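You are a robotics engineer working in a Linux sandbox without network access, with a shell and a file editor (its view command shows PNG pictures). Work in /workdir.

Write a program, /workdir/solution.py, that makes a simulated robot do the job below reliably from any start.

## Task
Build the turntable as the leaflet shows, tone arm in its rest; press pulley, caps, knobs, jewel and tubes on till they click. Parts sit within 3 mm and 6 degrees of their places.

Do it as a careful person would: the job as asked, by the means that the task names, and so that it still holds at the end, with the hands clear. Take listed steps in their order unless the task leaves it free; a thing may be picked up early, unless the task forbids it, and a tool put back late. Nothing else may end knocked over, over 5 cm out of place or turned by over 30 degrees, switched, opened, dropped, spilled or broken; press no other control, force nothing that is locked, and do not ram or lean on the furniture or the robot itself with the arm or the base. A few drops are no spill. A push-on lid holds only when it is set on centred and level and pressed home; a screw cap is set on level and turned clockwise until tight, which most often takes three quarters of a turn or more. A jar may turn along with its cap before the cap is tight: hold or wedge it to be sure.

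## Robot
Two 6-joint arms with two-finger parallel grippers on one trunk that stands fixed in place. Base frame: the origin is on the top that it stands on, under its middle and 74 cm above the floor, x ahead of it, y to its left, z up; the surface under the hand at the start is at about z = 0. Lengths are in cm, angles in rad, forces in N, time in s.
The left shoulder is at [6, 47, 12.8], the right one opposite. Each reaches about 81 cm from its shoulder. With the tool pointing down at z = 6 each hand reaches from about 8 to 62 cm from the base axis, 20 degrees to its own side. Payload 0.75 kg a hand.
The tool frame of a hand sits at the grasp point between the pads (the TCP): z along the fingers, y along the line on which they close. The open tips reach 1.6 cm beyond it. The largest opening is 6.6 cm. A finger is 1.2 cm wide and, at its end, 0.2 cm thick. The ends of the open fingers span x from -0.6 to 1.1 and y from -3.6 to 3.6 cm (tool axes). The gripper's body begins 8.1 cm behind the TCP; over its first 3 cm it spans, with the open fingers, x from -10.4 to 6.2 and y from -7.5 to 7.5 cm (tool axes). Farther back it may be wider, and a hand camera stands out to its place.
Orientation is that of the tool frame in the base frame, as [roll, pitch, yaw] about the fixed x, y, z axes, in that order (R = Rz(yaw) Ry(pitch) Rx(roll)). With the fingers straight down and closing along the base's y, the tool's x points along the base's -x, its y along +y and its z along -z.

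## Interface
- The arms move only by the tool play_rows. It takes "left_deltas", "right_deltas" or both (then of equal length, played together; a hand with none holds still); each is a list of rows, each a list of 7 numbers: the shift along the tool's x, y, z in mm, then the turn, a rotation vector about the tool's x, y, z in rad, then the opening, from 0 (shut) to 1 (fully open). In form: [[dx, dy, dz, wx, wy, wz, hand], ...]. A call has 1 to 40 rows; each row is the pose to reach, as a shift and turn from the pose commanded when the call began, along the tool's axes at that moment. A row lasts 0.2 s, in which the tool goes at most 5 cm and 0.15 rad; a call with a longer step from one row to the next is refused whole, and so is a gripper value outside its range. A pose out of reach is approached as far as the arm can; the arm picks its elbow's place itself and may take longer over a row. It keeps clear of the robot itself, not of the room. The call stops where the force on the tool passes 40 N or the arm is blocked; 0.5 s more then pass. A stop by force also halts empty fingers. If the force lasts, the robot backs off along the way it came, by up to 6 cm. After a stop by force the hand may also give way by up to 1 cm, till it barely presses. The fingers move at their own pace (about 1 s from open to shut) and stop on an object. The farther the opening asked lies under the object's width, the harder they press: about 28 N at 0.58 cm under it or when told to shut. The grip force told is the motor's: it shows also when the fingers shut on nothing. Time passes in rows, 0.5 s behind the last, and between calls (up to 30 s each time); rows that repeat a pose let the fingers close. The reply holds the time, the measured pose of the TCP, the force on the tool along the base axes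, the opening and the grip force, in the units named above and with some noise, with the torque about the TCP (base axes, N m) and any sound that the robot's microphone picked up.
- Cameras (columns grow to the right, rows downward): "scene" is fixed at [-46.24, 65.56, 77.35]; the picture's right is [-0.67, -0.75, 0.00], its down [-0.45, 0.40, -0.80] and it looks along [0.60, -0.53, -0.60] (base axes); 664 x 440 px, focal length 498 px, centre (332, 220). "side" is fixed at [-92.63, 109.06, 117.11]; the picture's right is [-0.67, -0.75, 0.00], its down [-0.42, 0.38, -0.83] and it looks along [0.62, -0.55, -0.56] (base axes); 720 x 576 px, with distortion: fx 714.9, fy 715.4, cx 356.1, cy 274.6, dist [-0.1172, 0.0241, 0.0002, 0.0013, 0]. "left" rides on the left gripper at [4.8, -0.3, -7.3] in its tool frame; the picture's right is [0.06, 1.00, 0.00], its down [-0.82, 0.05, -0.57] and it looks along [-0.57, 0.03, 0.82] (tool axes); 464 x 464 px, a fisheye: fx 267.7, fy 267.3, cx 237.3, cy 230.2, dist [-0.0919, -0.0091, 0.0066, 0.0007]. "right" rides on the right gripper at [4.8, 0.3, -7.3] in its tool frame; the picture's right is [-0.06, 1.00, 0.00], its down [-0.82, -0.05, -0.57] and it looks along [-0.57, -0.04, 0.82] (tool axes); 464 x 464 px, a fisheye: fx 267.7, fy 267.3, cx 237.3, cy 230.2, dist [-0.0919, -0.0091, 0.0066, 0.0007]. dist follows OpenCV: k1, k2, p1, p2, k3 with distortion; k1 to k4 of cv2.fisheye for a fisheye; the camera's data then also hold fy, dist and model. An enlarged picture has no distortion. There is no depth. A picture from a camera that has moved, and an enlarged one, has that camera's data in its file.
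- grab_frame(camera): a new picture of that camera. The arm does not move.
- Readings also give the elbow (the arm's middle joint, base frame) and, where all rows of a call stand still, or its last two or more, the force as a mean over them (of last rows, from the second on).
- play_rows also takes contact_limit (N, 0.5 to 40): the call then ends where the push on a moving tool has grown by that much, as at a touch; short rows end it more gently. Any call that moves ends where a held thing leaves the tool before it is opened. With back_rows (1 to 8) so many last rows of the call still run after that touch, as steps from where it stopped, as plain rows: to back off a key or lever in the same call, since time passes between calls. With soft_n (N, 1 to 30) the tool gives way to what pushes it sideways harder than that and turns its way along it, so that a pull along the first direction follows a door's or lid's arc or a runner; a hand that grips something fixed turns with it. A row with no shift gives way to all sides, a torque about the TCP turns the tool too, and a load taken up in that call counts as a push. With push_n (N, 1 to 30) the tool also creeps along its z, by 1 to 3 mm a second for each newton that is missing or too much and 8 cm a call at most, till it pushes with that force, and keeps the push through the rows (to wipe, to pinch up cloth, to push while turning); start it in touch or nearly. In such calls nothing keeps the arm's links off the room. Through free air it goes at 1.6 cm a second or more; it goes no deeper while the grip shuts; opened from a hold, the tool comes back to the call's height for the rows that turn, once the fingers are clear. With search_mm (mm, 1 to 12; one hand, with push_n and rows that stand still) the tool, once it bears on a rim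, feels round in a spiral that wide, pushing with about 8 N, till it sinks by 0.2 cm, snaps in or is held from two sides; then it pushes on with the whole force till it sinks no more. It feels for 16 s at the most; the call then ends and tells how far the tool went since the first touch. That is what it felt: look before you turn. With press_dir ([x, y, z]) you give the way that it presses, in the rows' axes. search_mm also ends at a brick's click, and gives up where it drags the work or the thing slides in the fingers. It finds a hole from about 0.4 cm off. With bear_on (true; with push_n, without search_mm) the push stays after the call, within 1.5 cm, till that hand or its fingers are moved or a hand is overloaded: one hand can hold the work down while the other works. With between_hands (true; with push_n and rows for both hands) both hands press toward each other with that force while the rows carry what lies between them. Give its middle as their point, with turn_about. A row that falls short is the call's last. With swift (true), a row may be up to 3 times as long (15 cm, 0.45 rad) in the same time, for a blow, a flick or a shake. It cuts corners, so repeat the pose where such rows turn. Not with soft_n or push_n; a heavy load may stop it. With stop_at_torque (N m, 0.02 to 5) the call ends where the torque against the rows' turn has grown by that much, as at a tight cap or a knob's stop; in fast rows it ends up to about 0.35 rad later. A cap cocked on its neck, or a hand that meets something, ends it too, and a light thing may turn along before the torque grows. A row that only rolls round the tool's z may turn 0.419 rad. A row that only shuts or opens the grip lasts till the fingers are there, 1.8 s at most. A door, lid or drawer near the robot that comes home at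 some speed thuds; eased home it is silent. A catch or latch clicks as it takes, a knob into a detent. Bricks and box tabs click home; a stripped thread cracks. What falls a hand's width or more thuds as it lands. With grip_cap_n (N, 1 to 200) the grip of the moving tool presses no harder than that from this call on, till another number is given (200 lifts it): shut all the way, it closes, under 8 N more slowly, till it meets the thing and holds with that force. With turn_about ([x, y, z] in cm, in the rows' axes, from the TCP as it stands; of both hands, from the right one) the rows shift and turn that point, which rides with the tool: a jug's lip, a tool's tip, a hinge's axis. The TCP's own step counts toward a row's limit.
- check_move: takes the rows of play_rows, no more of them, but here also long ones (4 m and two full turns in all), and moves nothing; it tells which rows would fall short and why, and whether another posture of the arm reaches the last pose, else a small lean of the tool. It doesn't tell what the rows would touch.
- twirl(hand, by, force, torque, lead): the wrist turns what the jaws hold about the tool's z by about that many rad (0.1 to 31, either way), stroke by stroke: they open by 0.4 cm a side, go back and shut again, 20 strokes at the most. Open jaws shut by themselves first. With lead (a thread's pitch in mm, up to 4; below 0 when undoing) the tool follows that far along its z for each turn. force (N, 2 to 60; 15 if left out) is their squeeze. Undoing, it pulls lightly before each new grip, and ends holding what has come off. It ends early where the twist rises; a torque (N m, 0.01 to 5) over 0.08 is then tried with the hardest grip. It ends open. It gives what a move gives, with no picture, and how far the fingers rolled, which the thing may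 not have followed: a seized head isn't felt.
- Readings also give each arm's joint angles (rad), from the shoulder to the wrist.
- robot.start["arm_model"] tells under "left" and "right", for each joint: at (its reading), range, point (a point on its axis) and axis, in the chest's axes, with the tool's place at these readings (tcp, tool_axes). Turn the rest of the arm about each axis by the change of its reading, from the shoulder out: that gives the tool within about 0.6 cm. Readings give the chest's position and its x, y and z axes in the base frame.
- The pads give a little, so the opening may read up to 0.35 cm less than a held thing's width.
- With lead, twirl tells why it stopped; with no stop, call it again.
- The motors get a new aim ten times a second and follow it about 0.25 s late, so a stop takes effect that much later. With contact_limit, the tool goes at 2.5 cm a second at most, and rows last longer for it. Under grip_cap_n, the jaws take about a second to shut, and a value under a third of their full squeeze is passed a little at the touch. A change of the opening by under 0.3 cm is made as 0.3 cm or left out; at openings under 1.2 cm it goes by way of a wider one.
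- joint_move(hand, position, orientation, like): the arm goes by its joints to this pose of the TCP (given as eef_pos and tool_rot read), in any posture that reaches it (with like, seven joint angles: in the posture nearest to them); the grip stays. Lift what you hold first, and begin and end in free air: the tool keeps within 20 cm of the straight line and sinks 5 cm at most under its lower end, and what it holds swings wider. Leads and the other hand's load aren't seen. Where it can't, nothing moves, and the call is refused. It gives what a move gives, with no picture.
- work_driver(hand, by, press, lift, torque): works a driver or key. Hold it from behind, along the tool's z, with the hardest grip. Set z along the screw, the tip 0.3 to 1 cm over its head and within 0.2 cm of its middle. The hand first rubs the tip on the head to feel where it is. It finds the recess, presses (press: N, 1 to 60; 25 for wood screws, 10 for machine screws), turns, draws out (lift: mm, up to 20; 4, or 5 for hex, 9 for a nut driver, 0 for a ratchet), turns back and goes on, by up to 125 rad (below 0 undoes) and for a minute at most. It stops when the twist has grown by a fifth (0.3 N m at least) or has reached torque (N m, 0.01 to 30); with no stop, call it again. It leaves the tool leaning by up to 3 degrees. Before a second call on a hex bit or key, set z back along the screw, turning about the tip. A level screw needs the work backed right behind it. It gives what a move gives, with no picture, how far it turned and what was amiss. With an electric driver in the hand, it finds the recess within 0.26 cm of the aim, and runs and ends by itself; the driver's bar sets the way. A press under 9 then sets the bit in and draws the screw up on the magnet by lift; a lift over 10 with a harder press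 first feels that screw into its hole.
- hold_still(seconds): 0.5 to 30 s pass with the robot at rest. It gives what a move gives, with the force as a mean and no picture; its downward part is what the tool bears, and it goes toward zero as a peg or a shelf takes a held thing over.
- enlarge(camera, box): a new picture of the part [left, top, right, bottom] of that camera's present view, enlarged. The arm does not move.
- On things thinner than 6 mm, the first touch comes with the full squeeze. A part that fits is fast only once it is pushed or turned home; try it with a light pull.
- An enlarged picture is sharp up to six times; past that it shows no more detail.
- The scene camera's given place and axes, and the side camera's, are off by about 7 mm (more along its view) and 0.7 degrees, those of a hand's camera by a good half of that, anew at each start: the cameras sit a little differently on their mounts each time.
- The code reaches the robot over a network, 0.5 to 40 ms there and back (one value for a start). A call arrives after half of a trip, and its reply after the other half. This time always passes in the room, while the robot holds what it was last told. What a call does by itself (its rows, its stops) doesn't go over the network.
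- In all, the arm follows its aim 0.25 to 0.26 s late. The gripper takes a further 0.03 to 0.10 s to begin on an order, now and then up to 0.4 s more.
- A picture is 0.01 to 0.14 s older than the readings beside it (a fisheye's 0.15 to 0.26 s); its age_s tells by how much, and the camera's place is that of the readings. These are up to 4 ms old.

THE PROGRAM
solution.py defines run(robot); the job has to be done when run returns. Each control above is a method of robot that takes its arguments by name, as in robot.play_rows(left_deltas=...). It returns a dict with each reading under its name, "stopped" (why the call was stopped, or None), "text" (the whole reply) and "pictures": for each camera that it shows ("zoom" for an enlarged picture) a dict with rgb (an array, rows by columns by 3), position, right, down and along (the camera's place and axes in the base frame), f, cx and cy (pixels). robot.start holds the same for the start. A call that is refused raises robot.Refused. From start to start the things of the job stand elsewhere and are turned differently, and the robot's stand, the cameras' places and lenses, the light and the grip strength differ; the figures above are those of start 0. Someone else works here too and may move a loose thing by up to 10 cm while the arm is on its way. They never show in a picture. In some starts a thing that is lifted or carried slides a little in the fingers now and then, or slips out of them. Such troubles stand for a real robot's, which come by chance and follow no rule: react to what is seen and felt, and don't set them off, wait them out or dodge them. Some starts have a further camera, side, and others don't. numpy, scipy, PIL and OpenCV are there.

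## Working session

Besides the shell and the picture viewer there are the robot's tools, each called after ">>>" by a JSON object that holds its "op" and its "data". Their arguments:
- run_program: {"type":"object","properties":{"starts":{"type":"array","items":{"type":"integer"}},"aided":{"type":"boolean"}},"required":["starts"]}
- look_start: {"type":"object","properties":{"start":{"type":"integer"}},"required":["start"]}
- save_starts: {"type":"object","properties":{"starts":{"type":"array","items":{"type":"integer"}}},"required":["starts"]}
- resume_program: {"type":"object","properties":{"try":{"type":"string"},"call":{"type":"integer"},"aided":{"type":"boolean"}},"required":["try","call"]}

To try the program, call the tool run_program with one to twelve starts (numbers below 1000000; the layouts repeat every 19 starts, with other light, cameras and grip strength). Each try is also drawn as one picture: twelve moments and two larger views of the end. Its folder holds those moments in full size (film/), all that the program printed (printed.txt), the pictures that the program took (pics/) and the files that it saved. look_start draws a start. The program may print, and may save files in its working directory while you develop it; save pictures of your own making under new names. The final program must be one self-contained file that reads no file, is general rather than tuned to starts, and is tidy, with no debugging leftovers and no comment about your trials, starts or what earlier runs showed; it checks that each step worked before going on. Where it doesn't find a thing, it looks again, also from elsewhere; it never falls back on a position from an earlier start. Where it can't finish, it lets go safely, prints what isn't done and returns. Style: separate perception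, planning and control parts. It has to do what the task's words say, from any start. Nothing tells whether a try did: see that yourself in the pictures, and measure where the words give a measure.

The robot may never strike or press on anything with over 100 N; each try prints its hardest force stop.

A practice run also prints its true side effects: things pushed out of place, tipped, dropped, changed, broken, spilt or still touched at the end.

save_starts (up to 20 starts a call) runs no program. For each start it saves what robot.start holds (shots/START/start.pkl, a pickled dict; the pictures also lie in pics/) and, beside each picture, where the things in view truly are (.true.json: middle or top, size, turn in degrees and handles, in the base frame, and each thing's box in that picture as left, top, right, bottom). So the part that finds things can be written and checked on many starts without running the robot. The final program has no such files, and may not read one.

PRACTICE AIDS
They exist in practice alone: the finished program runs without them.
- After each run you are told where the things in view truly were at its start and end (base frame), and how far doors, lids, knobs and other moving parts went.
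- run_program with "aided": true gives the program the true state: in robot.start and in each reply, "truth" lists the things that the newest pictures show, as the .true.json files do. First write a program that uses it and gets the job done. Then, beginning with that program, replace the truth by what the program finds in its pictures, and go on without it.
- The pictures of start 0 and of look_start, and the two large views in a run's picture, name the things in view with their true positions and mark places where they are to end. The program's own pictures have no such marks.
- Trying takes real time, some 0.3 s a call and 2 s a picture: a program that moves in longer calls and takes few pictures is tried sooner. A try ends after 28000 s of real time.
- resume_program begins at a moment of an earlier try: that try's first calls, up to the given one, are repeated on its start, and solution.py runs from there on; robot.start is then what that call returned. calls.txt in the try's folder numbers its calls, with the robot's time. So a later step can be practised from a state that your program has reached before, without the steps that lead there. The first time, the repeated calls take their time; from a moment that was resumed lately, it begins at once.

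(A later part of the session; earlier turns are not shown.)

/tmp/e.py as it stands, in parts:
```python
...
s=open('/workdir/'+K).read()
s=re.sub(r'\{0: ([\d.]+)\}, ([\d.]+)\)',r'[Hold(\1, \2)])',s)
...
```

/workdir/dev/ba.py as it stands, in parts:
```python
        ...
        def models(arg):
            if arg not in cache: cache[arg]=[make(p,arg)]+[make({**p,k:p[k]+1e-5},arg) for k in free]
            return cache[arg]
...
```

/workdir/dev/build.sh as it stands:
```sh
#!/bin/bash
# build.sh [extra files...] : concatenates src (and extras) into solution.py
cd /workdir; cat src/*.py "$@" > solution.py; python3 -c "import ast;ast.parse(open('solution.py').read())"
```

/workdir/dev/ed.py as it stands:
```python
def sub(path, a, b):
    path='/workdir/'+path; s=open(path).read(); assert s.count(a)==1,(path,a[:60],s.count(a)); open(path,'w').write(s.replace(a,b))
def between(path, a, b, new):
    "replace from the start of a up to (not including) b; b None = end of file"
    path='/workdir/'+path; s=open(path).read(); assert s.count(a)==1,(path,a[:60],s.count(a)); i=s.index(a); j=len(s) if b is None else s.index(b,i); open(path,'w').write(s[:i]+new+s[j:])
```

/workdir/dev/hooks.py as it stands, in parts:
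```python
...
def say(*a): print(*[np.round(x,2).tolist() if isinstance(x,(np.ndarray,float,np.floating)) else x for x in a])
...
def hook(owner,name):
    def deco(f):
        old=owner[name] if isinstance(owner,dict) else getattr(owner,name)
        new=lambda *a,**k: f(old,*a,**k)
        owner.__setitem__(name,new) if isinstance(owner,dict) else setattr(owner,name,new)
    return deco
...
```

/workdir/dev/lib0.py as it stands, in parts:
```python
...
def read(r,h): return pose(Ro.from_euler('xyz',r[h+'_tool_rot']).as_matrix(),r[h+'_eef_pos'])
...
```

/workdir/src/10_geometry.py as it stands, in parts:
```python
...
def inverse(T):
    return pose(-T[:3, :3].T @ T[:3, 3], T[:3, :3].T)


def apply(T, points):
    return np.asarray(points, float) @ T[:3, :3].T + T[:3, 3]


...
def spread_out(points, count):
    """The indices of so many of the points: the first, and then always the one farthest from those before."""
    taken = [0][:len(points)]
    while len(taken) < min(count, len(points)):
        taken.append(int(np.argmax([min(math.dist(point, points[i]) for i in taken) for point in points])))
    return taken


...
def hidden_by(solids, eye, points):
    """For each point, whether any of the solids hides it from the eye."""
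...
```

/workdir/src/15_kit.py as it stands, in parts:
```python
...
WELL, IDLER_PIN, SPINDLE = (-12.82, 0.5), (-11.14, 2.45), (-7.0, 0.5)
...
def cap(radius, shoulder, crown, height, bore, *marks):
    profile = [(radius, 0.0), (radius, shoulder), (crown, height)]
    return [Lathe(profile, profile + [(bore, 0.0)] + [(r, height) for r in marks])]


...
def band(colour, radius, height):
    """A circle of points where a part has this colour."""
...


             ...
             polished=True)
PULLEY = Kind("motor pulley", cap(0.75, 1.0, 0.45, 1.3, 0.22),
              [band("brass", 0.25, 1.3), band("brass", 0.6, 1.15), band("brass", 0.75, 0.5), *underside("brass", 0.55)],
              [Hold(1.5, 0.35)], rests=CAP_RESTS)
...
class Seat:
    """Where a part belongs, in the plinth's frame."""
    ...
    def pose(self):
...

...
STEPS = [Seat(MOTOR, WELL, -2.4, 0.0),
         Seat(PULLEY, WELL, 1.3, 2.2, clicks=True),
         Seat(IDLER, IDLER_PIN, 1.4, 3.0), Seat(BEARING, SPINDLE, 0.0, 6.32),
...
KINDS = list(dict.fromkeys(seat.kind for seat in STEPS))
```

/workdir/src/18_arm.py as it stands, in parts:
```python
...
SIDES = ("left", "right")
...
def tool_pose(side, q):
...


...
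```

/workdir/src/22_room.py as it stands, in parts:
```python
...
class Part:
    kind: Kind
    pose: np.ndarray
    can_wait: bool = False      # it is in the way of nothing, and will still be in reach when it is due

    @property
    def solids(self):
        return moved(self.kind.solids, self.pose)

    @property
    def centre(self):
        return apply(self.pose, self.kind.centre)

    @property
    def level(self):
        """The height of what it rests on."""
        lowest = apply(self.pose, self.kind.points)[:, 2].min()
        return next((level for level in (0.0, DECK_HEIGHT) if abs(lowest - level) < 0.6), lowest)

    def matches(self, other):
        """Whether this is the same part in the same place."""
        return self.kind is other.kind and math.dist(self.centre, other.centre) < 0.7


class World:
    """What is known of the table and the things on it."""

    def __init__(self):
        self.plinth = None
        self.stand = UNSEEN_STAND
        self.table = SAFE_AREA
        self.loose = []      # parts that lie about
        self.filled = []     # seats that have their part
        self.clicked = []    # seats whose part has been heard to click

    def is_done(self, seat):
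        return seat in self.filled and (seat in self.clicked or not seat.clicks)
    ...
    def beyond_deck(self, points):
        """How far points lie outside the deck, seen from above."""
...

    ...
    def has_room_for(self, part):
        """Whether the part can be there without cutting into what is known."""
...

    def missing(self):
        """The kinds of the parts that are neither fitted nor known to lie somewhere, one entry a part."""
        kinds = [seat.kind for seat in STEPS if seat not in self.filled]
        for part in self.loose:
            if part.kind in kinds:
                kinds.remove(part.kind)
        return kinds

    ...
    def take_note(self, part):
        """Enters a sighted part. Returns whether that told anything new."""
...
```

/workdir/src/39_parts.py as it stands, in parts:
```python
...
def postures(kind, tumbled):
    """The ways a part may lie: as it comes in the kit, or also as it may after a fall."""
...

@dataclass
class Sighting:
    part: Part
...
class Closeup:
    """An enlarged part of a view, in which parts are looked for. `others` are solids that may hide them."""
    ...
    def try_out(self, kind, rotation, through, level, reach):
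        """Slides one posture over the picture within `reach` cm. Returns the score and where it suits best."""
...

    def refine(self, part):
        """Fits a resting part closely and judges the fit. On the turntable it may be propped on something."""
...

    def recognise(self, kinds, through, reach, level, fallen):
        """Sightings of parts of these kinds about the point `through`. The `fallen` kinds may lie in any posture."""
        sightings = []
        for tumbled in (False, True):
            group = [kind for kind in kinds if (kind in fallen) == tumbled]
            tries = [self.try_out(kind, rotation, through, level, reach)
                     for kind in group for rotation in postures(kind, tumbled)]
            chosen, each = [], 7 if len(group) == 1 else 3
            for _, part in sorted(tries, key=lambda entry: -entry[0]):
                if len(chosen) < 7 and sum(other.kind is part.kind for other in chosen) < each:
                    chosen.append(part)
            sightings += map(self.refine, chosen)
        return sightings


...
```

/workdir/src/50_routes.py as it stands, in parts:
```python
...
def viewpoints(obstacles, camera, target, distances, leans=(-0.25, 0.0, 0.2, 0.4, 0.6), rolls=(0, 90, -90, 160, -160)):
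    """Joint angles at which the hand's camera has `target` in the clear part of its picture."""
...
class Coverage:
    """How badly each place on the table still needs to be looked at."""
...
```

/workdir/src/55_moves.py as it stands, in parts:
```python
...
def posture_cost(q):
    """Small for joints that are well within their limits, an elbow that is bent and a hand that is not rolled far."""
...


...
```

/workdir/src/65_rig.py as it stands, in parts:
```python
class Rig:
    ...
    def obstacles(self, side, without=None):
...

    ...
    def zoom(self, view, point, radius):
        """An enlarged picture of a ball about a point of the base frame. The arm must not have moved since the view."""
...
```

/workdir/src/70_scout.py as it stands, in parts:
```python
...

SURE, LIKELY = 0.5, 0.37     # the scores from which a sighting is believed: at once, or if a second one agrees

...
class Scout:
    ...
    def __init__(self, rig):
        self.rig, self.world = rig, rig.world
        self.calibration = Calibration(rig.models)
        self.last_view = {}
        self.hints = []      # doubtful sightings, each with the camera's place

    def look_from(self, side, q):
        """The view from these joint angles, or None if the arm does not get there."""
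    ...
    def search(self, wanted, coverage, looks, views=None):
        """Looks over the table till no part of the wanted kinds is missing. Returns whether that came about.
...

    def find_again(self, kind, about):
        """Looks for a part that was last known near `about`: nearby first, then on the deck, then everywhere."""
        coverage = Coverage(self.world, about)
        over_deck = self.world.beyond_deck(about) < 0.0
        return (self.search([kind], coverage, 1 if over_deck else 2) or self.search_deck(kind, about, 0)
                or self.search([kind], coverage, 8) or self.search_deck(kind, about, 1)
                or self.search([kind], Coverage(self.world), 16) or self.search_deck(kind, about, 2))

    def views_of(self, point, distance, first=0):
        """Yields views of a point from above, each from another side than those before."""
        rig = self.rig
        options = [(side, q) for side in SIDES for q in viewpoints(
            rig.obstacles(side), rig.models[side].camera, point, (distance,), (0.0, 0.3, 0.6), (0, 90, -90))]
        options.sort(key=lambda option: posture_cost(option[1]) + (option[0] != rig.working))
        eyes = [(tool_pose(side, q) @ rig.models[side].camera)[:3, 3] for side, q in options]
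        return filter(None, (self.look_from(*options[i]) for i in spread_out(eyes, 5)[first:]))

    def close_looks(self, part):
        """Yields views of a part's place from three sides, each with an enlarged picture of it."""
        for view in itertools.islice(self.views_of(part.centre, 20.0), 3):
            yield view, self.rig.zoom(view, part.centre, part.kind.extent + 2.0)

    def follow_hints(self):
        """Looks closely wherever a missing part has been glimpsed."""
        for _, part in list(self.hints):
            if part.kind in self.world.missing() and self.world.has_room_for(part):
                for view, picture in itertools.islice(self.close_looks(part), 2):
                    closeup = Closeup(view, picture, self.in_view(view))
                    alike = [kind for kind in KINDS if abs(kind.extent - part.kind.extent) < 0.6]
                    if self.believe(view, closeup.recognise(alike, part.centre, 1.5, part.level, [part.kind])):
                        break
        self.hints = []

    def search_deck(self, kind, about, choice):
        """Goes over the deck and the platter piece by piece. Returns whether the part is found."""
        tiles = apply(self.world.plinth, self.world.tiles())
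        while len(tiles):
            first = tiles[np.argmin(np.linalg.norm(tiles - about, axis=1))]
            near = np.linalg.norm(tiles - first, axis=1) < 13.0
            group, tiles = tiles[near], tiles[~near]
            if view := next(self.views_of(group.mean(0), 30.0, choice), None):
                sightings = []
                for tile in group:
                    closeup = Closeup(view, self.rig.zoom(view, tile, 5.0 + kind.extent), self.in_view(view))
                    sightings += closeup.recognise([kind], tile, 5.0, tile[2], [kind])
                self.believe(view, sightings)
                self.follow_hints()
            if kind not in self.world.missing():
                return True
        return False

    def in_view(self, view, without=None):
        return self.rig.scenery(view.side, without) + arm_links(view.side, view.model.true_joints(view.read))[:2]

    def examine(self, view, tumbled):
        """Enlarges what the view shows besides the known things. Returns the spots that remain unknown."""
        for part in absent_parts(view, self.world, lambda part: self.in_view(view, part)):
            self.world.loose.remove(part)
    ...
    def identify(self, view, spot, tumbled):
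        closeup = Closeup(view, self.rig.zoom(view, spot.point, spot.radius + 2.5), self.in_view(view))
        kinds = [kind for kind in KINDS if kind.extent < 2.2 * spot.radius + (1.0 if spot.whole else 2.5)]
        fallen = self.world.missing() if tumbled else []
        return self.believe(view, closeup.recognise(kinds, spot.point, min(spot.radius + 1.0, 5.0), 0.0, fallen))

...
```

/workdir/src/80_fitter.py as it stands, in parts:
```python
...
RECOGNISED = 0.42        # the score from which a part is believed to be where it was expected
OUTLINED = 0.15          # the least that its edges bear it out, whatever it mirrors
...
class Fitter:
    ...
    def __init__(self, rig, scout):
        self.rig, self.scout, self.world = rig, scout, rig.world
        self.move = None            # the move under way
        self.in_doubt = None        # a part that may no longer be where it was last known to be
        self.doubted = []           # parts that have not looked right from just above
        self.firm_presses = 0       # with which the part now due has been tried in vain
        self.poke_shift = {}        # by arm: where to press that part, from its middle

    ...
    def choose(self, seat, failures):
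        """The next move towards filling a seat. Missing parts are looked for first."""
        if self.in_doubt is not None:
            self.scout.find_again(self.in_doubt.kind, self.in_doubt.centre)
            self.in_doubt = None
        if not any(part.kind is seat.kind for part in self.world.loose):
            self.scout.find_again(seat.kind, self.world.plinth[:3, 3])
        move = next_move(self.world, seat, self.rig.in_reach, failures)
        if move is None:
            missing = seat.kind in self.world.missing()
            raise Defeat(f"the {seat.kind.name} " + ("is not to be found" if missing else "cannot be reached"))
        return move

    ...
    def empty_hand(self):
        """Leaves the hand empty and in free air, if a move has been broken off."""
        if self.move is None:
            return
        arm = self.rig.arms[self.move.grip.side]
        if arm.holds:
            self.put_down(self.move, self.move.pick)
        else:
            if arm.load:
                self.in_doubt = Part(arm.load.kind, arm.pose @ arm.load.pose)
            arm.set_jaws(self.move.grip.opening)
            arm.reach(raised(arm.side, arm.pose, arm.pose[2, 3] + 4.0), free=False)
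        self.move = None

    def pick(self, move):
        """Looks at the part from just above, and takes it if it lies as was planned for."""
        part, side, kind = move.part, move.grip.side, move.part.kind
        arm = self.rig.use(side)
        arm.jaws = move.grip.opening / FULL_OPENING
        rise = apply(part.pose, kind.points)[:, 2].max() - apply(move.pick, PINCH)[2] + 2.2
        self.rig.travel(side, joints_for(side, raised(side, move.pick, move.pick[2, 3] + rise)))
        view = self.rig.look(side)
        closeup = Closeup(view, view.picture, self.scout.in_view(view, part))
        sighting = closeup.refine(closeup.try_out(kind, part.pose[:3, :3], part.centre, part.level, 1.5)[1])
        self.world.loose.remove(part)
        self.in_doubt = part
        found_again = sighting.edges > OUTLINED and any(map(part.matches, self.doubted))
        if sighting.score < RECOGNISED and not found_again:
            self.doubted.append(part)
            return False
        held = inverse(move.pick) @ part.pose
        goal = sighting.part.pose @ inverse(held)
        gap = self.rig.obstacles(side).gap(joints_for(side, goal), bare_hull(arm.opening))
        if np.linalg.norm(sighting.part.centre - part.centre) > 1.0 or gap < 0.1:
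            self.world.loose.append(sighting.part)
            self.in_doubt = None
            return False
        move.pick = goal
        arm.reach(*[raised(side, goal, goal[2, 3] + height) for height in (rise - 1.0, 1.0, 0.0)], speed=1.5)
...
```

View /tmp/a.png

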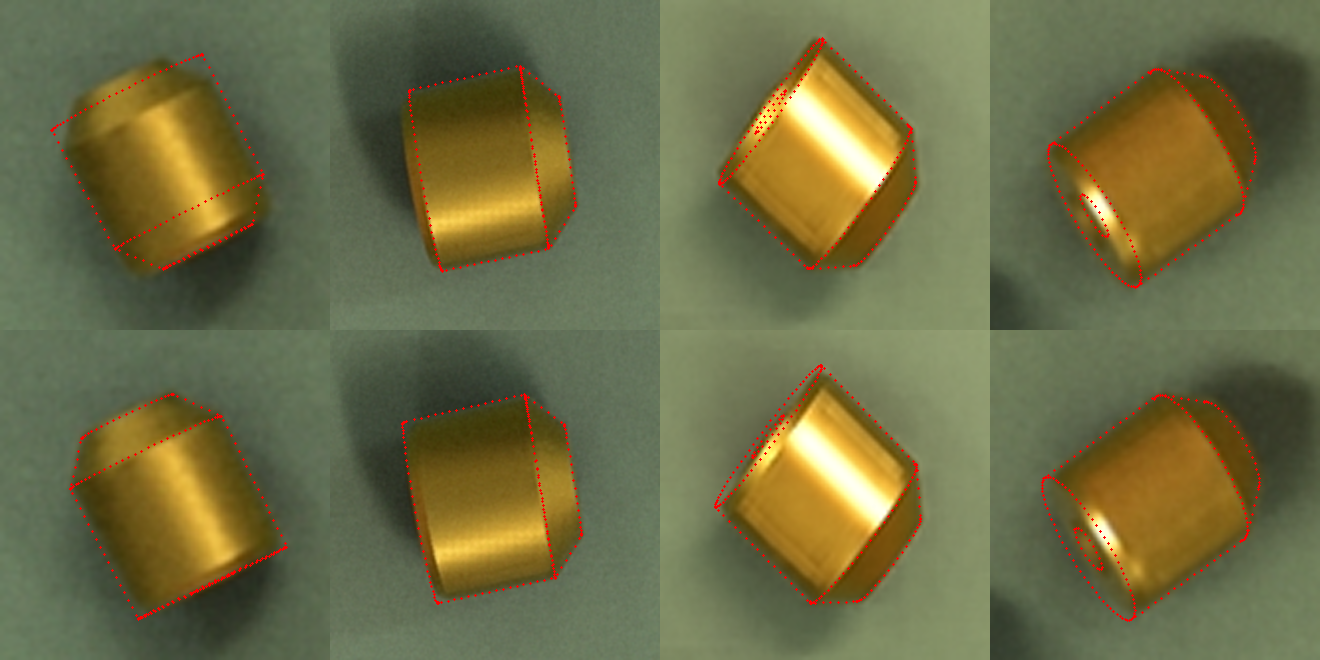

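```bash
cd /workdir && python3 - <<'E'
exec(open('dev/ed.py').read())
sub('src/15_kit.py','''cap(0.75, 1.0, 0.45, 1.3, 0.22),
              [band("brass", 0.25, 1.3), band("brass", 0.6, 1.15),''','''cap(0.74, 1.05, 0.44, 1.35, 0.22),
              [band("brass", 0.25, 1.35), band("brass", 0.59, 1.2),''')
sub('src/15_kit.py','band("brass", 0.75, 0.5), *underside','band("brass", 0.74, 0.5), *underside')
sub('src/15_kit.py','Seat(PULLEY, WELL, 1.3, 2.2','Seat(PULLEY, WELL, 1.25, 2.2')

sub('src/22_room.py','''    can_wait: bool = False      # it is in the way of nothing, and will still be in reach when it is due
''','''    confirmed: bool = False     # views from several sides agree on it
    can_wait: bool = False      # it is in the way of nothing, and will still be in reach when it is due
''')
sub('src/22_room.py','''math.dist(self.centre, other.centre) < 0.7
''','''math.dist(self.centre, other.centre) < 0.7

    def lies_like(self, other):
        """Whether this is a part of the same kind in much the same posture."""
        alike = np.diag(self.pose[:3, :3].T @ other.pose[:3, :3])
        return self.kind is other.kind and min(alike[2], (1.0, alike[0], abs(alike[0]))[self.kind.turns]) > 0.85
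''')

between('src/39_parts.py','    def recognise(self','@dataclass\nclass Spot','''    def recognise(self, kinds, through, reach, level, fallen, most=7):
        """Sightings of parts of these kinds about the point `through`, the best first.
        The `fallen` kinds may lie in any posture. At `most` so many postures are fitted closely."""
        sightings = []
        for tumbled in (False, True):
            group = [kind for kind in kinds if (kind in fallen) == tumbled]
            tries = [self.try_out(kind, rotation, through, level, reach)
                     for kind in group for rotation in postures(kind, tumbled)]
            chosen, each = [], most if len(group) == 1 else 3
            for _, part in sorted(tries, key=lambda entry: -entry[0]):
                if len(chosen) < most and sum(other.kind is part.kind for other in chosen) < each:
                    chosen.append(part)
            sightings += map(self.refine, chosen)
        return sorted(sightings, key=lambda sighting: -sighting.score)

    def confirm(self, part, reach):
        """The sighting of a part that is expected within `reach` cm of its place."""
        return self.refine(self.try_out(part.kind, part.pose[:3, :3], part.centre, part.level, reach)[1])


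class Inquiry:
    """Works out from several closeups what a thing that has been glimpsed is, and how it lies."""

    def __init__(self, world, glimpsed):
        self.world, self.glimpsed = world, glimpsed
        self.kinds = [kind for kind in KINDS if abs(kind.extent - glimpsed.kind.extent) < 0.6]
        self.closeups = []
        self.guesses = {}      # for each part that it may be, the sightings in all the closeups

    def add(self, closeup):
        for part, sightings in self.guesses.items():
            sightings.append(closeup.confirm(part, 0.6))
        fresh, glimpsed = [], self.glimpsed
        for sighting in closeup.recognise(self.kinds, glimpsed.centre, 1.5, glimpsed.level, [glimpsed.kind], 50):
            part = sighting.part
            if len(fresh) < 6 and not any(map(part.lies_like, fresh)) and self.world.has_room_for(part):
                fresh.append(part)
                self.guesses[part] = [earlier.confirm(part, 0.6) for earlier in self.closeups] + [sighting]
        self.closeups.append(closeup)

    def verdict(self):
        """The likeliest part, its mean score, and its lead over any other kind or posture."""
        scores = {part: np.mean([sighting.score for sighting in sightings]) * self.world.trust_in(part)
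                  for part, sightings in self.guesses.items()}
        if not scores:
            return None, 0.0, 0.0
        best = max(scores, key=scores.get)
        rival = max((score for part, score in scores.items() if not part.lies_like(best)), default=0.0)
        return Part(best.kind, best.pose, confirmed=True), scores[best], scores[best] - rival


''')
sub('src/22_room.py','''        self.clicked = []    # seats whose part has been heard to click
''','''        self.clicked = []    # seats whose part has been heard to click
        self.missed = []     # parts that the fingers did not get where they had been seen
''')
sub('src/22_room.py','''    def missing(self):''','''    def trust_in(self, part):
        """1, less for each vain attempt to take this part in this place, the more so in this posture."""
        return math.prod(0.88 if part.lies_like(other) else 0.94 for other in self.missed if part.matches(other))

    def missing(self):''')

sub('src/70_scout.py','''SURE, LIKELY = 0.5, 0.37     # the scores from which a sighting is believed: at once, or if a second one agrees''',
'''SURE, LIKELY, FAINT = 0.5, 0.37, 0.3     # scores: believed from one view, believed from several, worth another look''')
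sub('src/70_scout.py','''        self.hints = []      # doubtful sightings, each with the camera's place''','''        self.hints = []      # sightings that need a closer look''')
between('src/70_scout.py','    def find_again','    def close_looks','''    def find_again(self, kind, about):
        """Looks for a part that was last known near `about`: nearby first, then on the deck, then everywhere."""
        coverage = Coverage(self.world, about)
        over_deck = self.world.beyond_deck(about) < 0.0
        if not (self.search([kind], coverage, 1 if over_deck else 2) or self.search_deck(kind, about, 0)
                or self.search([kind], coverage, 8) or self.search_deck(kind, about, 1)
                or self.search([kind], Coverage(self.world), 16) or self.search_deck(kind, about, 2)):
            self.world.missed = []

    def views_of(self, point, distance, first=0):
        """Yields views of a point from above, each from another side than those before."""
        rig, things = self.rig, self.world.things()
        options = [(side, q) for side in SIDES for q in viewpoints(
            rig.obstacles(side), rig.models[side].camera, point, (distance,), (0.0, 0.3, 0.6), (0, 90, -90))]
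        options.sort(key=lambda option: posture_cost(option[1]) + (option[0] != rig.working))
        eyes = [(tool_pose(side, q) @ rig.models[side].camera)[:3, 3] for side, q in options]
        clear = [i for i, eye in enumerate(eyes) if not hidden_by(things, eye, point[None])[0]]
        if len(clear) > 5:
            options, eyes = [options[i] for i in clear], [eyes[i] for i in clear]
        return filter(None, (self.look_from(*options[i]) for i in spread_out(eyes, 5)[first:]))

''')
between('src/70_scout.py','    def follow_hints','    def in_view','''    def follow_hints(self):
        """Looks closely wherever a missing part has been glimpsed."""
        for hint in sorted(self.hints, key=lambda hint: -hint.score):
            if hint.part.kind in self.world.missing() and self.world.has_room_for(hint.part):
                self.inspect(hint.part)
        self.hints = []

    def inspect(self, glimpsed):
        """Looks at a thing from several sides, and enters the part on which the views agree."""
        inquiry, part, score = Inquiry(self.world, glimpsed), None, 0.0
        for count, (view, picture) in enumerate(self.close_looks(glimpsed)):
            inquiry.add(Closeup(view, picture, self.in_view(view)))
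            part, score, lead = inquiry.verdict()
            if score < FAINT or (count and score > SURE and lead > 0.05):
                break
        if score > LIKELY:
            self.world.take_note(part)

    def search_deck(self, kind, about, choice):
        """Goes over the deck and the platter piece by piece. Returns whether the part is found."""
        tiles = apply(self.world.plinth, self.world.tiles())
        while len(tiles):
            first = tiles[np.argmin(np.linalg.norm(tiles - about, axis=1))]
            near = np.linalg.norm(tiles - first, axis=1) < 13.0
            group, tiles = tiles[near], tiles[~near]
            if view := next(self.views_of(group.mean(0), 30.0, choice), None):
                for tile in group:
                    closeup = Closeup(view, self.rig.zoom(view, tile, 5.0 + kind.extent), self.in_view(view))
                    self.believe(closeup.recognise([kind], tile, 5.0, tile[2], [kind]), [kind])
                self.follow_hints()
            if kind not in self.world.missing():
                return True
        return False

''')
between('src/70_scout.py','''        return self.believe(view, closeup.recognise(kinds''',None,'''        return self.believe(closeup.recognise(kinds, spot.point, min(spot.radius + 1.0, 5.0), 0.0, fallen), fallen)

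    def believe(self, sightings, fallen):
        """Enters the best sighting if it is sure and not of a part that may have fallen; else it may become a hint.
        Returns whether that told anything new."""
        best = next((each for each in sightings if each.score > LIKELY and self.world.has_room_for(each.part)), None)
        if best is None:
            return False
        if best.score > SURE and best.part.kind not in fallen:
            return self.world.take_note(best.part)
        self.hints.append(best)
        return False
''')

sub('src/80_fitter.py','''        self.doubted = []           # parts that have not looked right from just above
''','')
between('src/80_fitter.py','''        closeup = Closeup(view, view.picture, self.scout.in_view(view, part))''','''        held = inverse(move.pick) @ part.pose''','''        sighting = Closeup(view, view.picture, self.scout.in_view(view, part)).confirm(part, 1.5)
        self.world.loose.remove(part)
        self.in_doubt = part
        if sighting.score < RECOGNISED and not (part.confirmed and sighting.edges > OUTLINED):
            return False
''')
sub('src/80_fitter.py','''        if self.in_doubt is not None:
            self.scout.find_again''','''        if self.in_doubt is not None:
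            if self.in_doubt.confirmed:
                self.world.missed.append(self.in_doubt)
            self.scout.find_again''')
E
cat src/60_control.py; cat dev/hooks.py | sed -n 1,200p
```

```text
# =============================================================================
# Control: driving one arm
# =============================================================================

# How far (degrees) a joint's aim must lead it to move it forward or backward, and the same per N m of load.
LEAD_FORWARD = np.radians([[0.28, 0.08, -0.15, 0.14, 0.2, 0.37], [0.0, -0.055, 0.0, -0.9, -1.0, 0.0]])
LEAD_BACKWARD = np.radians([[-0.28, -0.31, -1.13, -0.14, -0.08, -0.37], [0.0, -0.18, 0.0, -0.9, -1.0, 0.0]])
JOINT_TOLERANCE = np.radians([0.05, 0.05, 0.07, 0.1, 0.1, 0.25])
TRIM_LIMIT = np.radians([0.4, 0.7, 0.7, 1.2, 0.8, 1.0])


class Trouble(Exception):
    """Something did not go as planned, and is worth another attempt."""


class Defeat(Exception):
    """The job cannot go on."""


def bridged(side, start, end):
    """Joint angles from `start` (left out) to `end` in steps that a row can make."""
    step = difference(tool_pose(side, end), tool_pose(side, start))
    if np.linalg.norm(step[:3]) < 4.7 and np.linalg.norm(step[3:]) < 0.14:
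        return [end]
    return bridged(side, start, (start + end) / 2) + bridged(side, (start + end) / 2, end)


def unwound(rows):
    """The rows with turns that grow on past half a turn, rather than flip over there."""
    for before, row in zip(rows, rows[1:]):
        turn = np.array(row[3:6])
        row[3:6] = min(turn, turn - 2 * math.pi * unit(turn), key=lambda way: math.dist(way, before[3:6])).tolist()
    return rows


class Arm:
    """Drives an arm by its joints, making up for their friction and sag. Poses given and returned are true ones."""

    def __init__(self, robot, side, model):
        self.robot, self.side, self.model = robot, side, model
        self.aim = None
        self.aim_known = False
        self.jaws = 1.0
        self.load = None         # the part that the fingers should hold, with its pose in the tool's frame
        self.load_width = 0.0
        self.clicked = False
        self.trim = np.zeros((2, 6))
        self.note(robot.start)

    def note(self, reply):
        self.read = joints_for(self.side, read_pose(reply, self.side))
        self.opening = reply[f"{self.side}_opening"]
        self.force = np.linalg.norm(reply[f"{self.side}_contact_force"])
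        self.clicked |= any(sound in reply["text"].partition("heard:")[2] for sound in ("snap", "click"))

    @property
    def joints(self):
        return self.model.true_joints(self.read)

    @property
    def pose(self):
        return tool_pose(self.side, self.joints)

    @property
    def holds(self):
        return self.load is not None and abs(self.opening + 0.1 - self.load_width) < 0.35

    def lead(self, q, forward):
        load = gravity_load(self.side, q)
        return np.where(forward, LEAD_FORWARD[0] + LEAD_FORWARD[1] * load + self.trim[0],
                        LEAD_BACKWARD[0] + LEAD_BACKWARD[1] * load + self.trim[1])

    def send(self, control, **arguments):
        try:
            reply = control(**arguments)
        except self.robot.Refused as refusal:
            raise Trouble(f"the {self.side} arm refused a move ({refusal})") from refusal
        self.note(reply)
        return reply

    def jump(self, q):
        """Goes to these joint readings in the robot's own way, which also makes the arm's aim known."""
        T = tool_pose(self.side, q)
        flip = -1.0 if self.side == "left" else 1.0
        like = [flip * q[0], q[1], 0.0, q[2], flip * q[3], q[4], flip * q[5]]
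        self.send(self.robot.joint_move, hand=self.side, position=T[:3, 3].tolist(), like=np.array(like).tolist(),
                  orientation=Rotation.from_matrix(T[:3, :3]).as_euler("xyz").tolist())
        self.aim, self.aim_known = q.copy(), True

    def rows_to(self, aims, jaws):
        back = inverse(tool_pose(self.side, self.aim))
        steps = [back @ tool_pose(self.side, aim) for aim in aims]
        return [(10 * step[:3, 3]).tolist() + rotvec(step[:3, :3]).tolist() + [jaws] for step in steps]

    def play(self, aims):
        aims = [q for a, b in zip([self.aim, *aims], aims) for q in bridged(self.side, a, b)]
        for first in range(0, len(aims), 40):
            batch = aims[first:first + 40]
            reply = self.send(self.robot.play_rows, **{f"{self.side}_deltas": self.rows_to(batch, self.jaws)})
            self.aim = batch[-1]
            stopped = reply["stopped"] or "as far as the arm can" in reply["text"]
            if stopped:
                self.aim, self.aim_known = self.read.copy(), False
            if self.load and not self.holds:
                raise Trouble(f"the {self.side} hand does not hold the part")
            if stopped:
                raise Trouble(f"the {self.side} arm was stopped")

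    def follow(self, path, rest=1, free=True):
        """Runs through true joint angles, a row each. In `free` air, what the joints miss trims their leads."""
        at, aim, aims = self.read, self.aim, []
        way = np.zeros(6, int)
        for q in map(self.model.read_joints, path):
            moves, forward = np.abs(q - at) > JOINT_TOLERANCE, q > at
            aim, at = np.where(moves, q + self.lead(q, forward), aim), np.where(moves, q, at)
            way = np.where(moves, np.where(forward, 1, -1), way)
            aims.append(aim)
        self.play(aims + [aim] * rest)
        if free and self.aim_known and self.read[2] > 0.75:
            miss = np.clip(at - self.read, -TRIM_LIMIT, TRIM_LIMIT)
            self.trim = np.clip(self.trim + 0.45 * miss * [way > 0, way < 0], -TRIM_LIMIT, TRIM_LIMIT)

    def reach(self, *poses, speed=2.0, **options):
        """Takes the tool through these poses in straight lines."""
        poses = [self.pose, *poses]
        path = [self.joints] + [q for a, b in zip(poses, poses[1:]) for q in straight(self.side, a, b)]
        self.follow(paced(self.side, path, speed), **options)

    def settle(self, goal, aside, along):
        """Corrects the tool till it is near enough to the goal, sideways and in height."""
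        for _ in range(4):
            miss = difference(goal, self.pose)
            if np.linalg.norm(miss[:2]) < aside and abs(miss[2]) < along and abs(miss[5]) < 0.012:
                break
            self.follow([joints_for(self.side, goal)])

    def press(self, tool, point, force, wiggle=0.0):
        """Pushes straight down at a point, with the tool drawn towards a pose. A side force may circle meanwhile."""
        q = self.model.read_joints(joints_for(self.side, tool))
        sinking = joints_for(self.side, shifted(tool, -0.5 * UP)) > joints_for(self.side, tool)
        pushes = [-force * UP]
        if wiggle:
            pushes += [rot_z(k * math.pi / 3) @ [wiggle, 0.0, -force] for k in range(7)] + pushes
        aims = [q + self.lead(q, sinking) + wind_up(self.side, self.joints, push, point) for push in pushes]
        self.play(self.ramp(aims[0]) + aims)

    def relax(self):
        """Takes the load off the joints, leaving the tool where it is."""
        self.play(self.ramp(self.read + (self.lead(self.read, True) + self.lead(self.read, False)) / 2))

    def ramp(self, aim):
        return list(np.linspace(self.aim, aim, 2 + int(np.abs(aim - self.aim).max() / 0.03))[1:])

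    def set_jaws(self, opening):
        self.jaws, self.load = opening / FULL_OPENING, None
        self.play([self.aim])

    def grasp(self, load, width):
        """Shuts the fingers and checks that they have met something of this width."""
        self.set_jaws(0.0)
        self.load, self.load_width = load, width
        self.play([self.aim])




# ---- development hooks (never in the final program)
import pickle, time, traceback, base64, zlib
LOG=[]; CALLS=[]; DEV={}; RESUME=None
OUT=[]
import faulthandler; FAULT=open('fault.txt','w'); faulthandler.enable(FAULT)
def print(*a,**k): OUT.append(' '.join(map(str,a)))
def say(*a): print(*[np.round(x,2).tolist() if isinstance(x,(np.ndarray,float,np.floating)) else x for x in a])
def pack(c):
    c=dict(c); c['png']=cv2.imencode('.png',np.asarray(c.pop('rgb'))[...,::-1])[1]; return c
def hook(owner,name):
    def deco(f):
        old=owner[name] if isinstance(owner,dict) else getattr(owner,name)
        new=lambda *a,**k: f(old,*a,**k)
        owner.__setitem__(name,new) if isinstance(owner,dict) else setattr(owner,name,new)
    return deco
@hook(Picture,'__init__')
def _(old,self,data): old(self,data); self.data=data
def vdump(view):
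    if not hasattr(view,'dump'): view.dump=dict(h=view.side,q=view.read,op=view.opening,c=pack(view.picture.data),nominal=view.model.nominal_camera)
    return dict(view=view.dump,errors=view.model.errors.copy())
def wdump(w): return dict(plinth=w.plinth,stand=w.stand.corners,table=w.table,loose=[(p.kind.name,p.pose.copy()) for p in w.loose],filled=[STEPS.index(s) for s in w.filled])
def log(what,view=None,**k): LOG.append(dict(what=what,n=len(CALLS),step=DEV.get('step'),world=wdump(DEV['rig'].world),**(vdump(view) if view else {}),**k))
class Counting:
    def __init__(self,robot): self._r=robot
    def __getattr__(self,name):
        f=getattr(self._r,name)
        if name in('start','Refused') or not callable(f): return f
        def g(**k):
            c=dict(name=name,step=DEV.get('step'),phase=DEV.get('phase')); CALLS.append(c); r=f(**k)
            if name in('play_rows','joint_move'):
                c.update({x:r.get(x) for x in('time_s','stopped','heard')})
                if r['stopped'] or r.get('heard') not in(None,'snap'): say('   !',len(CALLS),c['phase'],(r['stopped'] or '')[:90],r.get('heard'))
                if 'short' in r['text']: say('   ! short',len(CALLS),c['phase'],r['text'][max(0,r['text'].index('short')-80):][:200].replace('\n',' | '))
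            if name=='check_move': c['text']=r['text']
            if r.get('truth'): c['truth']=r['truth']
            faulthandler.dump_traceback_later(900,file=FAULT)
            return r
        return g
@hook(Arm,'jump')
def _(old,self,q):
    if self.aim is not None: say('   jump',self.side,len(CALLS),np.degrees(self.aim-self.read))
    old(self,q)
@hook(Rig,'__init__')
def _(old,self,robot,world): DEV['rig']=self; old(self,robot,world)
@hook(Arm,'note')
def _(old,self,r):
    old(self,r); s=self.side
    if CALLS: CALLS[-1].update(side=s,aim=None if self.aim is None else self.aim.copy(),read=self.read,op=self.opening,F=r[s+'_contact_force'],T=r[s+'_wrist_torque'],grip=r[s+'_grip_force'])
@hook(Rig,'look')
def _(old,self,side):
    v=old(self,side); a=self.arms[side]; log('look',v,phase=DEV.get('phase'),load=a.load and (a.load.kind.name,a.load.pose.copy())); return v
@hook(Rig,'zoom')
def _(old,self,view,point,radius):
    p=old(self,view,point,radius); log('zoom',view,zoom=pack(p.data),point=point,radius=radius); return p
def phased(cls,name):
    @hook(cls,name)
    def _(old,*a,**k):
        was=DEV.get('phase'); DEV['phase']=name
        try: return old(*a,**k)
        finally: DEV['phase']=was
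for n in('pick','put_down','insert','poke','slide_down','press_home','check_fitted','empty_hand','let_go'): phased(Fitter,n)
for n in('search','calibrate','search_deck'): phased(Scout,n)
def snapshot(f):
    r=f.rig; return dict(world=wdump(r.world),working=r.working,arms={s:dict(nominal=a.model.nominal_camera,errors=a.model.errors.copy(),aim=a.aim.copy(),jaws=a.jaws,trim=a.trim.copy(),known=a.aim_known) for s,a in r.arms.items()})
@hook(Fitter,'fit')
def _(old,self,seat):
    i=DEV['step']=STEPS.index(seat)
    if self.world.is_done(seat): return
    if i>=DEV.get('until',99): raise Defeat('dev stop')
    log('step',state=snapshot(self)); say(i,seat.kind.name,'call',len(CALLS)); return old(self,seat)
@hook(Fitter,'choose')
def _(old,self,*a):
    t=time.process_time(); m=old(self,*a); say(' move',m.part.kind.name if m.part.kind is not STEPS[DEV['step']].kind else '',m.grip.side,m.grip.hold.spin,m.grip.tilt,'up' if m.part.pose[2,2]>.7 else 'DOWN' if m.part.pose[2,2]<-.7 else 'ly','seat' if m.seat else 'relay',m.part.centre,'cost',m.cost,'cpu',round(time.process_time()-t)); log('move',kind=m.part.kind.name,pose=m.part.pose.copy(),pick=m.pick,place=m.place); return m
@hook(Closeup,'refine')
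def _(old,self,part):
    s=old(self,part)
    if DEV.get('phase')=='pick': say(' hover',s.score,s.part.centre)
    return s
@hook(globals(),'sight_held')
def _(old,view,load):
    g,f=old(view,load); d=difference(g,load.pose); say(' held',f.support,d[:3],np.degrees(d[3:]).round(0)); return g,f
@hook(globals(),'fit_edges')
def _(old,*a,**k): f=old(*a,**k); DEV.setdefault('fits',[]).append(f.support); del DEV['fits'][:-9]; return f
@hook(globals(),'showing_through')
def _(old,*a): DEV['thru']=r=old(*a); return r
@hook(globals(),'sight_fitted')
def _(old,view,pic,world,seat):
    d=old(view,pic,world,seat); n=len(np.arange(0.0, seat.mouth - seat.height + 0.4, 0.8)); say(' after',max(DEV['fits'][-n:]),DEV['thru'],*(('NONE',) if d is None else (d[:3],np.degrees(d[3:]).round(0)))); return d
@hook(Fitter,'slide_down')
def _(old,self,arm,way,*a):
    k=len(CALLS); off=lambda q: way.foot(tool_pose(arm.side,arm.model.true_joints(q)))-way.home[:3,3]
    try: return old(self,arm,way,*a)
    finally: say(' down',off(CALLS[k-1]['read']),[round(float(off(c['read'])[2]),2) for c in CALLS[k:] if 'read' in c],off(arm.read)[:2]); DEV['way']=way
@hook(Fitter,'press_home')
def _(old,self,arm,tool,point,pushes):
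    k=len(CALLS); off=lambda q: apply(tool_pose(arm.side,arm.model.true_joints(q)),point)-apply(tool,point)
    try: return old(self,arm,tool,point,pushes)
    finally: say(' press',*[' '.join([','.join(str(int(x)) for x in c['F']),'('+','.join(str(int(round(100*x))) for x in off(c['read']))+')',c['heard'] or '']) for c in CALLS[k-1:] if 'read' in c],'CLICK' if self.rig.clicked else '')
@hook(Planner,'best_poke')
def _(old,self):
    r=old(self); say(' poke',r and r[0]); return r
for nm in('survey','find_again','search_deck'):
  @hook(Scout,nm)
  def _(old,self,*a,nm=nm,**k):
    n=len(CALLS); m=[x.name for x in self.world.missing()]; r=old(self,*a,**k); say(' search',nm,m if len(m)<5 else len(m),'->',[x.name for x in self.world.missing()],'calls',len(CALLS)-n); return r
@hook(Scout,'believe')
def _(old,self,view,S):
    r=old(self,view,S)
    if DEV.get('step') is not None or self.hints: say('  believe',r,*[f'{s.part.kind.name} {s.part.pose[2,2]:.0f} {s.part.centre.round(1).tolist()} e{s.edges:.2f} c{s.colours:.2f} g{s.ground:.2f}={s.score:.2f};' for s in sorted(S,key=lambda s:-s.score)[:3]])
    return r
@hook(Arm,'play')
def _(old,self,aims):
    try: old(self,aims)
    finally: CALLS[-1]['aim2']=self.aim.copy()
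@hook(globals(),'run')
def _(old,robot):
    try:
        if RESUME:
            S=pickle.loads(zlib.decompress(base64.b64decode(RESUME))); KN={k.name:k for k in KINDS}; CALLS.extend(dict(name='old',step=None) for _ in range(S['n']))
            def begin(rig):
                W,d=rig.world,S['world']; W.plinth=d['plinth']; W.stand=Block(d['stand']); W.table=d['table']; W.loose=[Part(KN[n],p) for n,p in d['loose']]; W.filled=[STEPS[i] for i in d['filled']]; W.clicked=[s for s in W.filled if STEPS.index(s) not in S.get('unclicked',())]; rig.working=S['working']
                for s,a in rig.arms.items():
                    d=S['arms'][s]; a.model.nominal_camera=d['nominal']; a.model.set(d['errors']); a.aim,a.jaws,a.trim,a.aim_known=d['aim'],d['jaws'],d['trim'],d['known']
            robot.start.setdefault('pictures',{})
            for s in SIDES: robot.start['pictures'].setdefault(s,dict(position=[0,0,0],right=[1,0,0],down=[0,1,0],along=[0,0,1]))
            Rig.begin=begin; Scout.survey=lambda self: self.last_view.update({s:self.rig.look(s) for s in SIDES})
        old(Counting(robot))
    except Exception: print(traceback.format_exc()[-900:])
    log('end'); pickle.dump(LOG,open('log.pkl','wb')); pickle.dump(CALLS,open('calls.pkl','wb'))
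    open('dev.txt','w').write('\n'.join(OUT)+'\n'); import sys; sys.stdout.write(OUT[-1][:150])
```

```bash
cd /workdir && python3 - <<'E'
exec(open('dev/ed.py').read())
sub('src/80_fitter.py','''            if arm.load:
                self.in_doubt''','''            if arm.load and self.in_doubt is None:
                self.in_doubt''')
between('dev/hooks.py',"@hook(Scout,'believe')","@hook(Arm,'play')",'''def truly(p):
    T=[t for c in CALLS[-14:] for t in c.get('truth',[]) if p.kind.name in t['name'] and math.dist(t['centre'],p.centre)<1.5]
    return f"TRUE{T[-1]['tilt']}" if T else ''
def told(p): return f'{p.kind.name} t{np.degrees(np.arccos(p.pose[2,2].clip(-1,1))):.0f} {p.centre.round(1).tolist()} {truly(p)}'
@hook(Scout,'believe')
def _(old,self,S,fallen):
    n=len(self.hints); r=old(self,S,fallen)
    if len(self.hints)>n: s=self.hints[-1]; say('  hint',told(s.part),f'e{s.edges:.2f} c{s.colours:.2f} g{s.ground:.2f}={s.score:.2f}','call',len(CALLS))
    return r
@hook(Inquiry,'verdict')
def _(old,self):
    r=old(self); say('  verdict',len(self.closeups),r[0] and told(r[0]),r[1],r[2],'call',len(CALLS)); return r
''')
E
dev/build.sh dev/hooks.py; cat dev/planall.py dev/drop2.sh; time python3 dev/planall.py 0 1 2 3 4 5 6 7 8 > /tmp/pa1.txt 2>&1 & cd /workdir; time python3 dev/planall.py 10 11 12 13 14 15 16 17 18 > /tmp/pa2.txt 2>&1; wait; cat /tmp/pa1.txt /tmp/pa2.txt | cut -c1-250
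```

```text
import sys; A=sys.argv[1:]; sys.argv=sys.argv[:1]
exec(open('/workdir/dev/plantest.py').read())
WS=pickle.load(open('/workdir/data/worlds.pkl','rb'))
def approx_reach(side,tool,opening): return joints_for(side,tool)[2]<2.85 and base_margin(side,apply(tool,bare_hull(opening).guarded))>0.0
def plan_short(W):
    out=[];t=time.time(); n=0
    for seat in STEPS:
        for _ in range(8):
            m=next_move(W,seat,approx_reach,collections.Counter()); n+=1
            if not m: out.append('NONE '+seat.kind.name); [W.loose.remove(p) for p in [p for p in W.loose if p.kind is seat.kind][:1]]; break
            if m.part.kind is not seat.kind: out.append(f'aside:{m.part.kind.name}@{STEPS.index(seat)}')
            elif m.cost>(5.5 if seat.kind is TUBE else 3.2): out.append(f'{m.part.kind.name} {m.grip.tilt} {m.cost:.1f}')
            W.loose.remove(m.part)
            if m.seat: break
            W.loose.append(Part(m.part.kind,m.place@inverse(m.pick)@m.part.pose))
        W.filled.append(seat)
    return n,round(time.time()-t),out
if __name__=='__main__' and A and A[0].isdigit():
    for s in map(int,A): print(s,*plan_short(mkworld(WS[s])),flush=True)
export OMP_NUM_THREADS=1 OPENBLAS_NUM_THREADS=1; cd /workdir; n=$1; shift
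python3 dev/droptest.py seed=0 n=$n "$@" > /tmp/a.txt 2>&1 & python3 dev/droptest.py seed=$n n=$n "$@" > /tmp/b.txt 2>&1; wait; cat /tmp/a.txt /tmp/b.txt > /tmp/ab.txt; grep -c ok /tmp/ab.txt; grep -v " ok " /tmp/ab.txt | sort -k3
0 27 26 []
1 21 11 []
2 24 17 ['aside:tone arm@0', 'tube -90 5.9']
3 27 19 ['aside:tone arm@0', 'idler cap 0 3.3']
4 25 15 []
5 22 13 []
6 24 17 []
7 26 21 ['aside:tone arm@0']
8 20 10 []
10 24 22 []
11 24 21 ['aside:tone arm@0']
12 26 23 ['aside:tone arm@0']
13 22 7 []
14 23 15 ['tube -50 7.3']
15 23 12 ['platter 0 3.3']
16 21 9 ['NONE arm rest']
17 24 17 ['aside:tube@0']
18 26 25 ['aside:tube@0']
real	2m30.666s
user	2m29.837s
sys	0m0.275s

real	2m32.978s
user	5m1.322s
sys	0m0.738s
```

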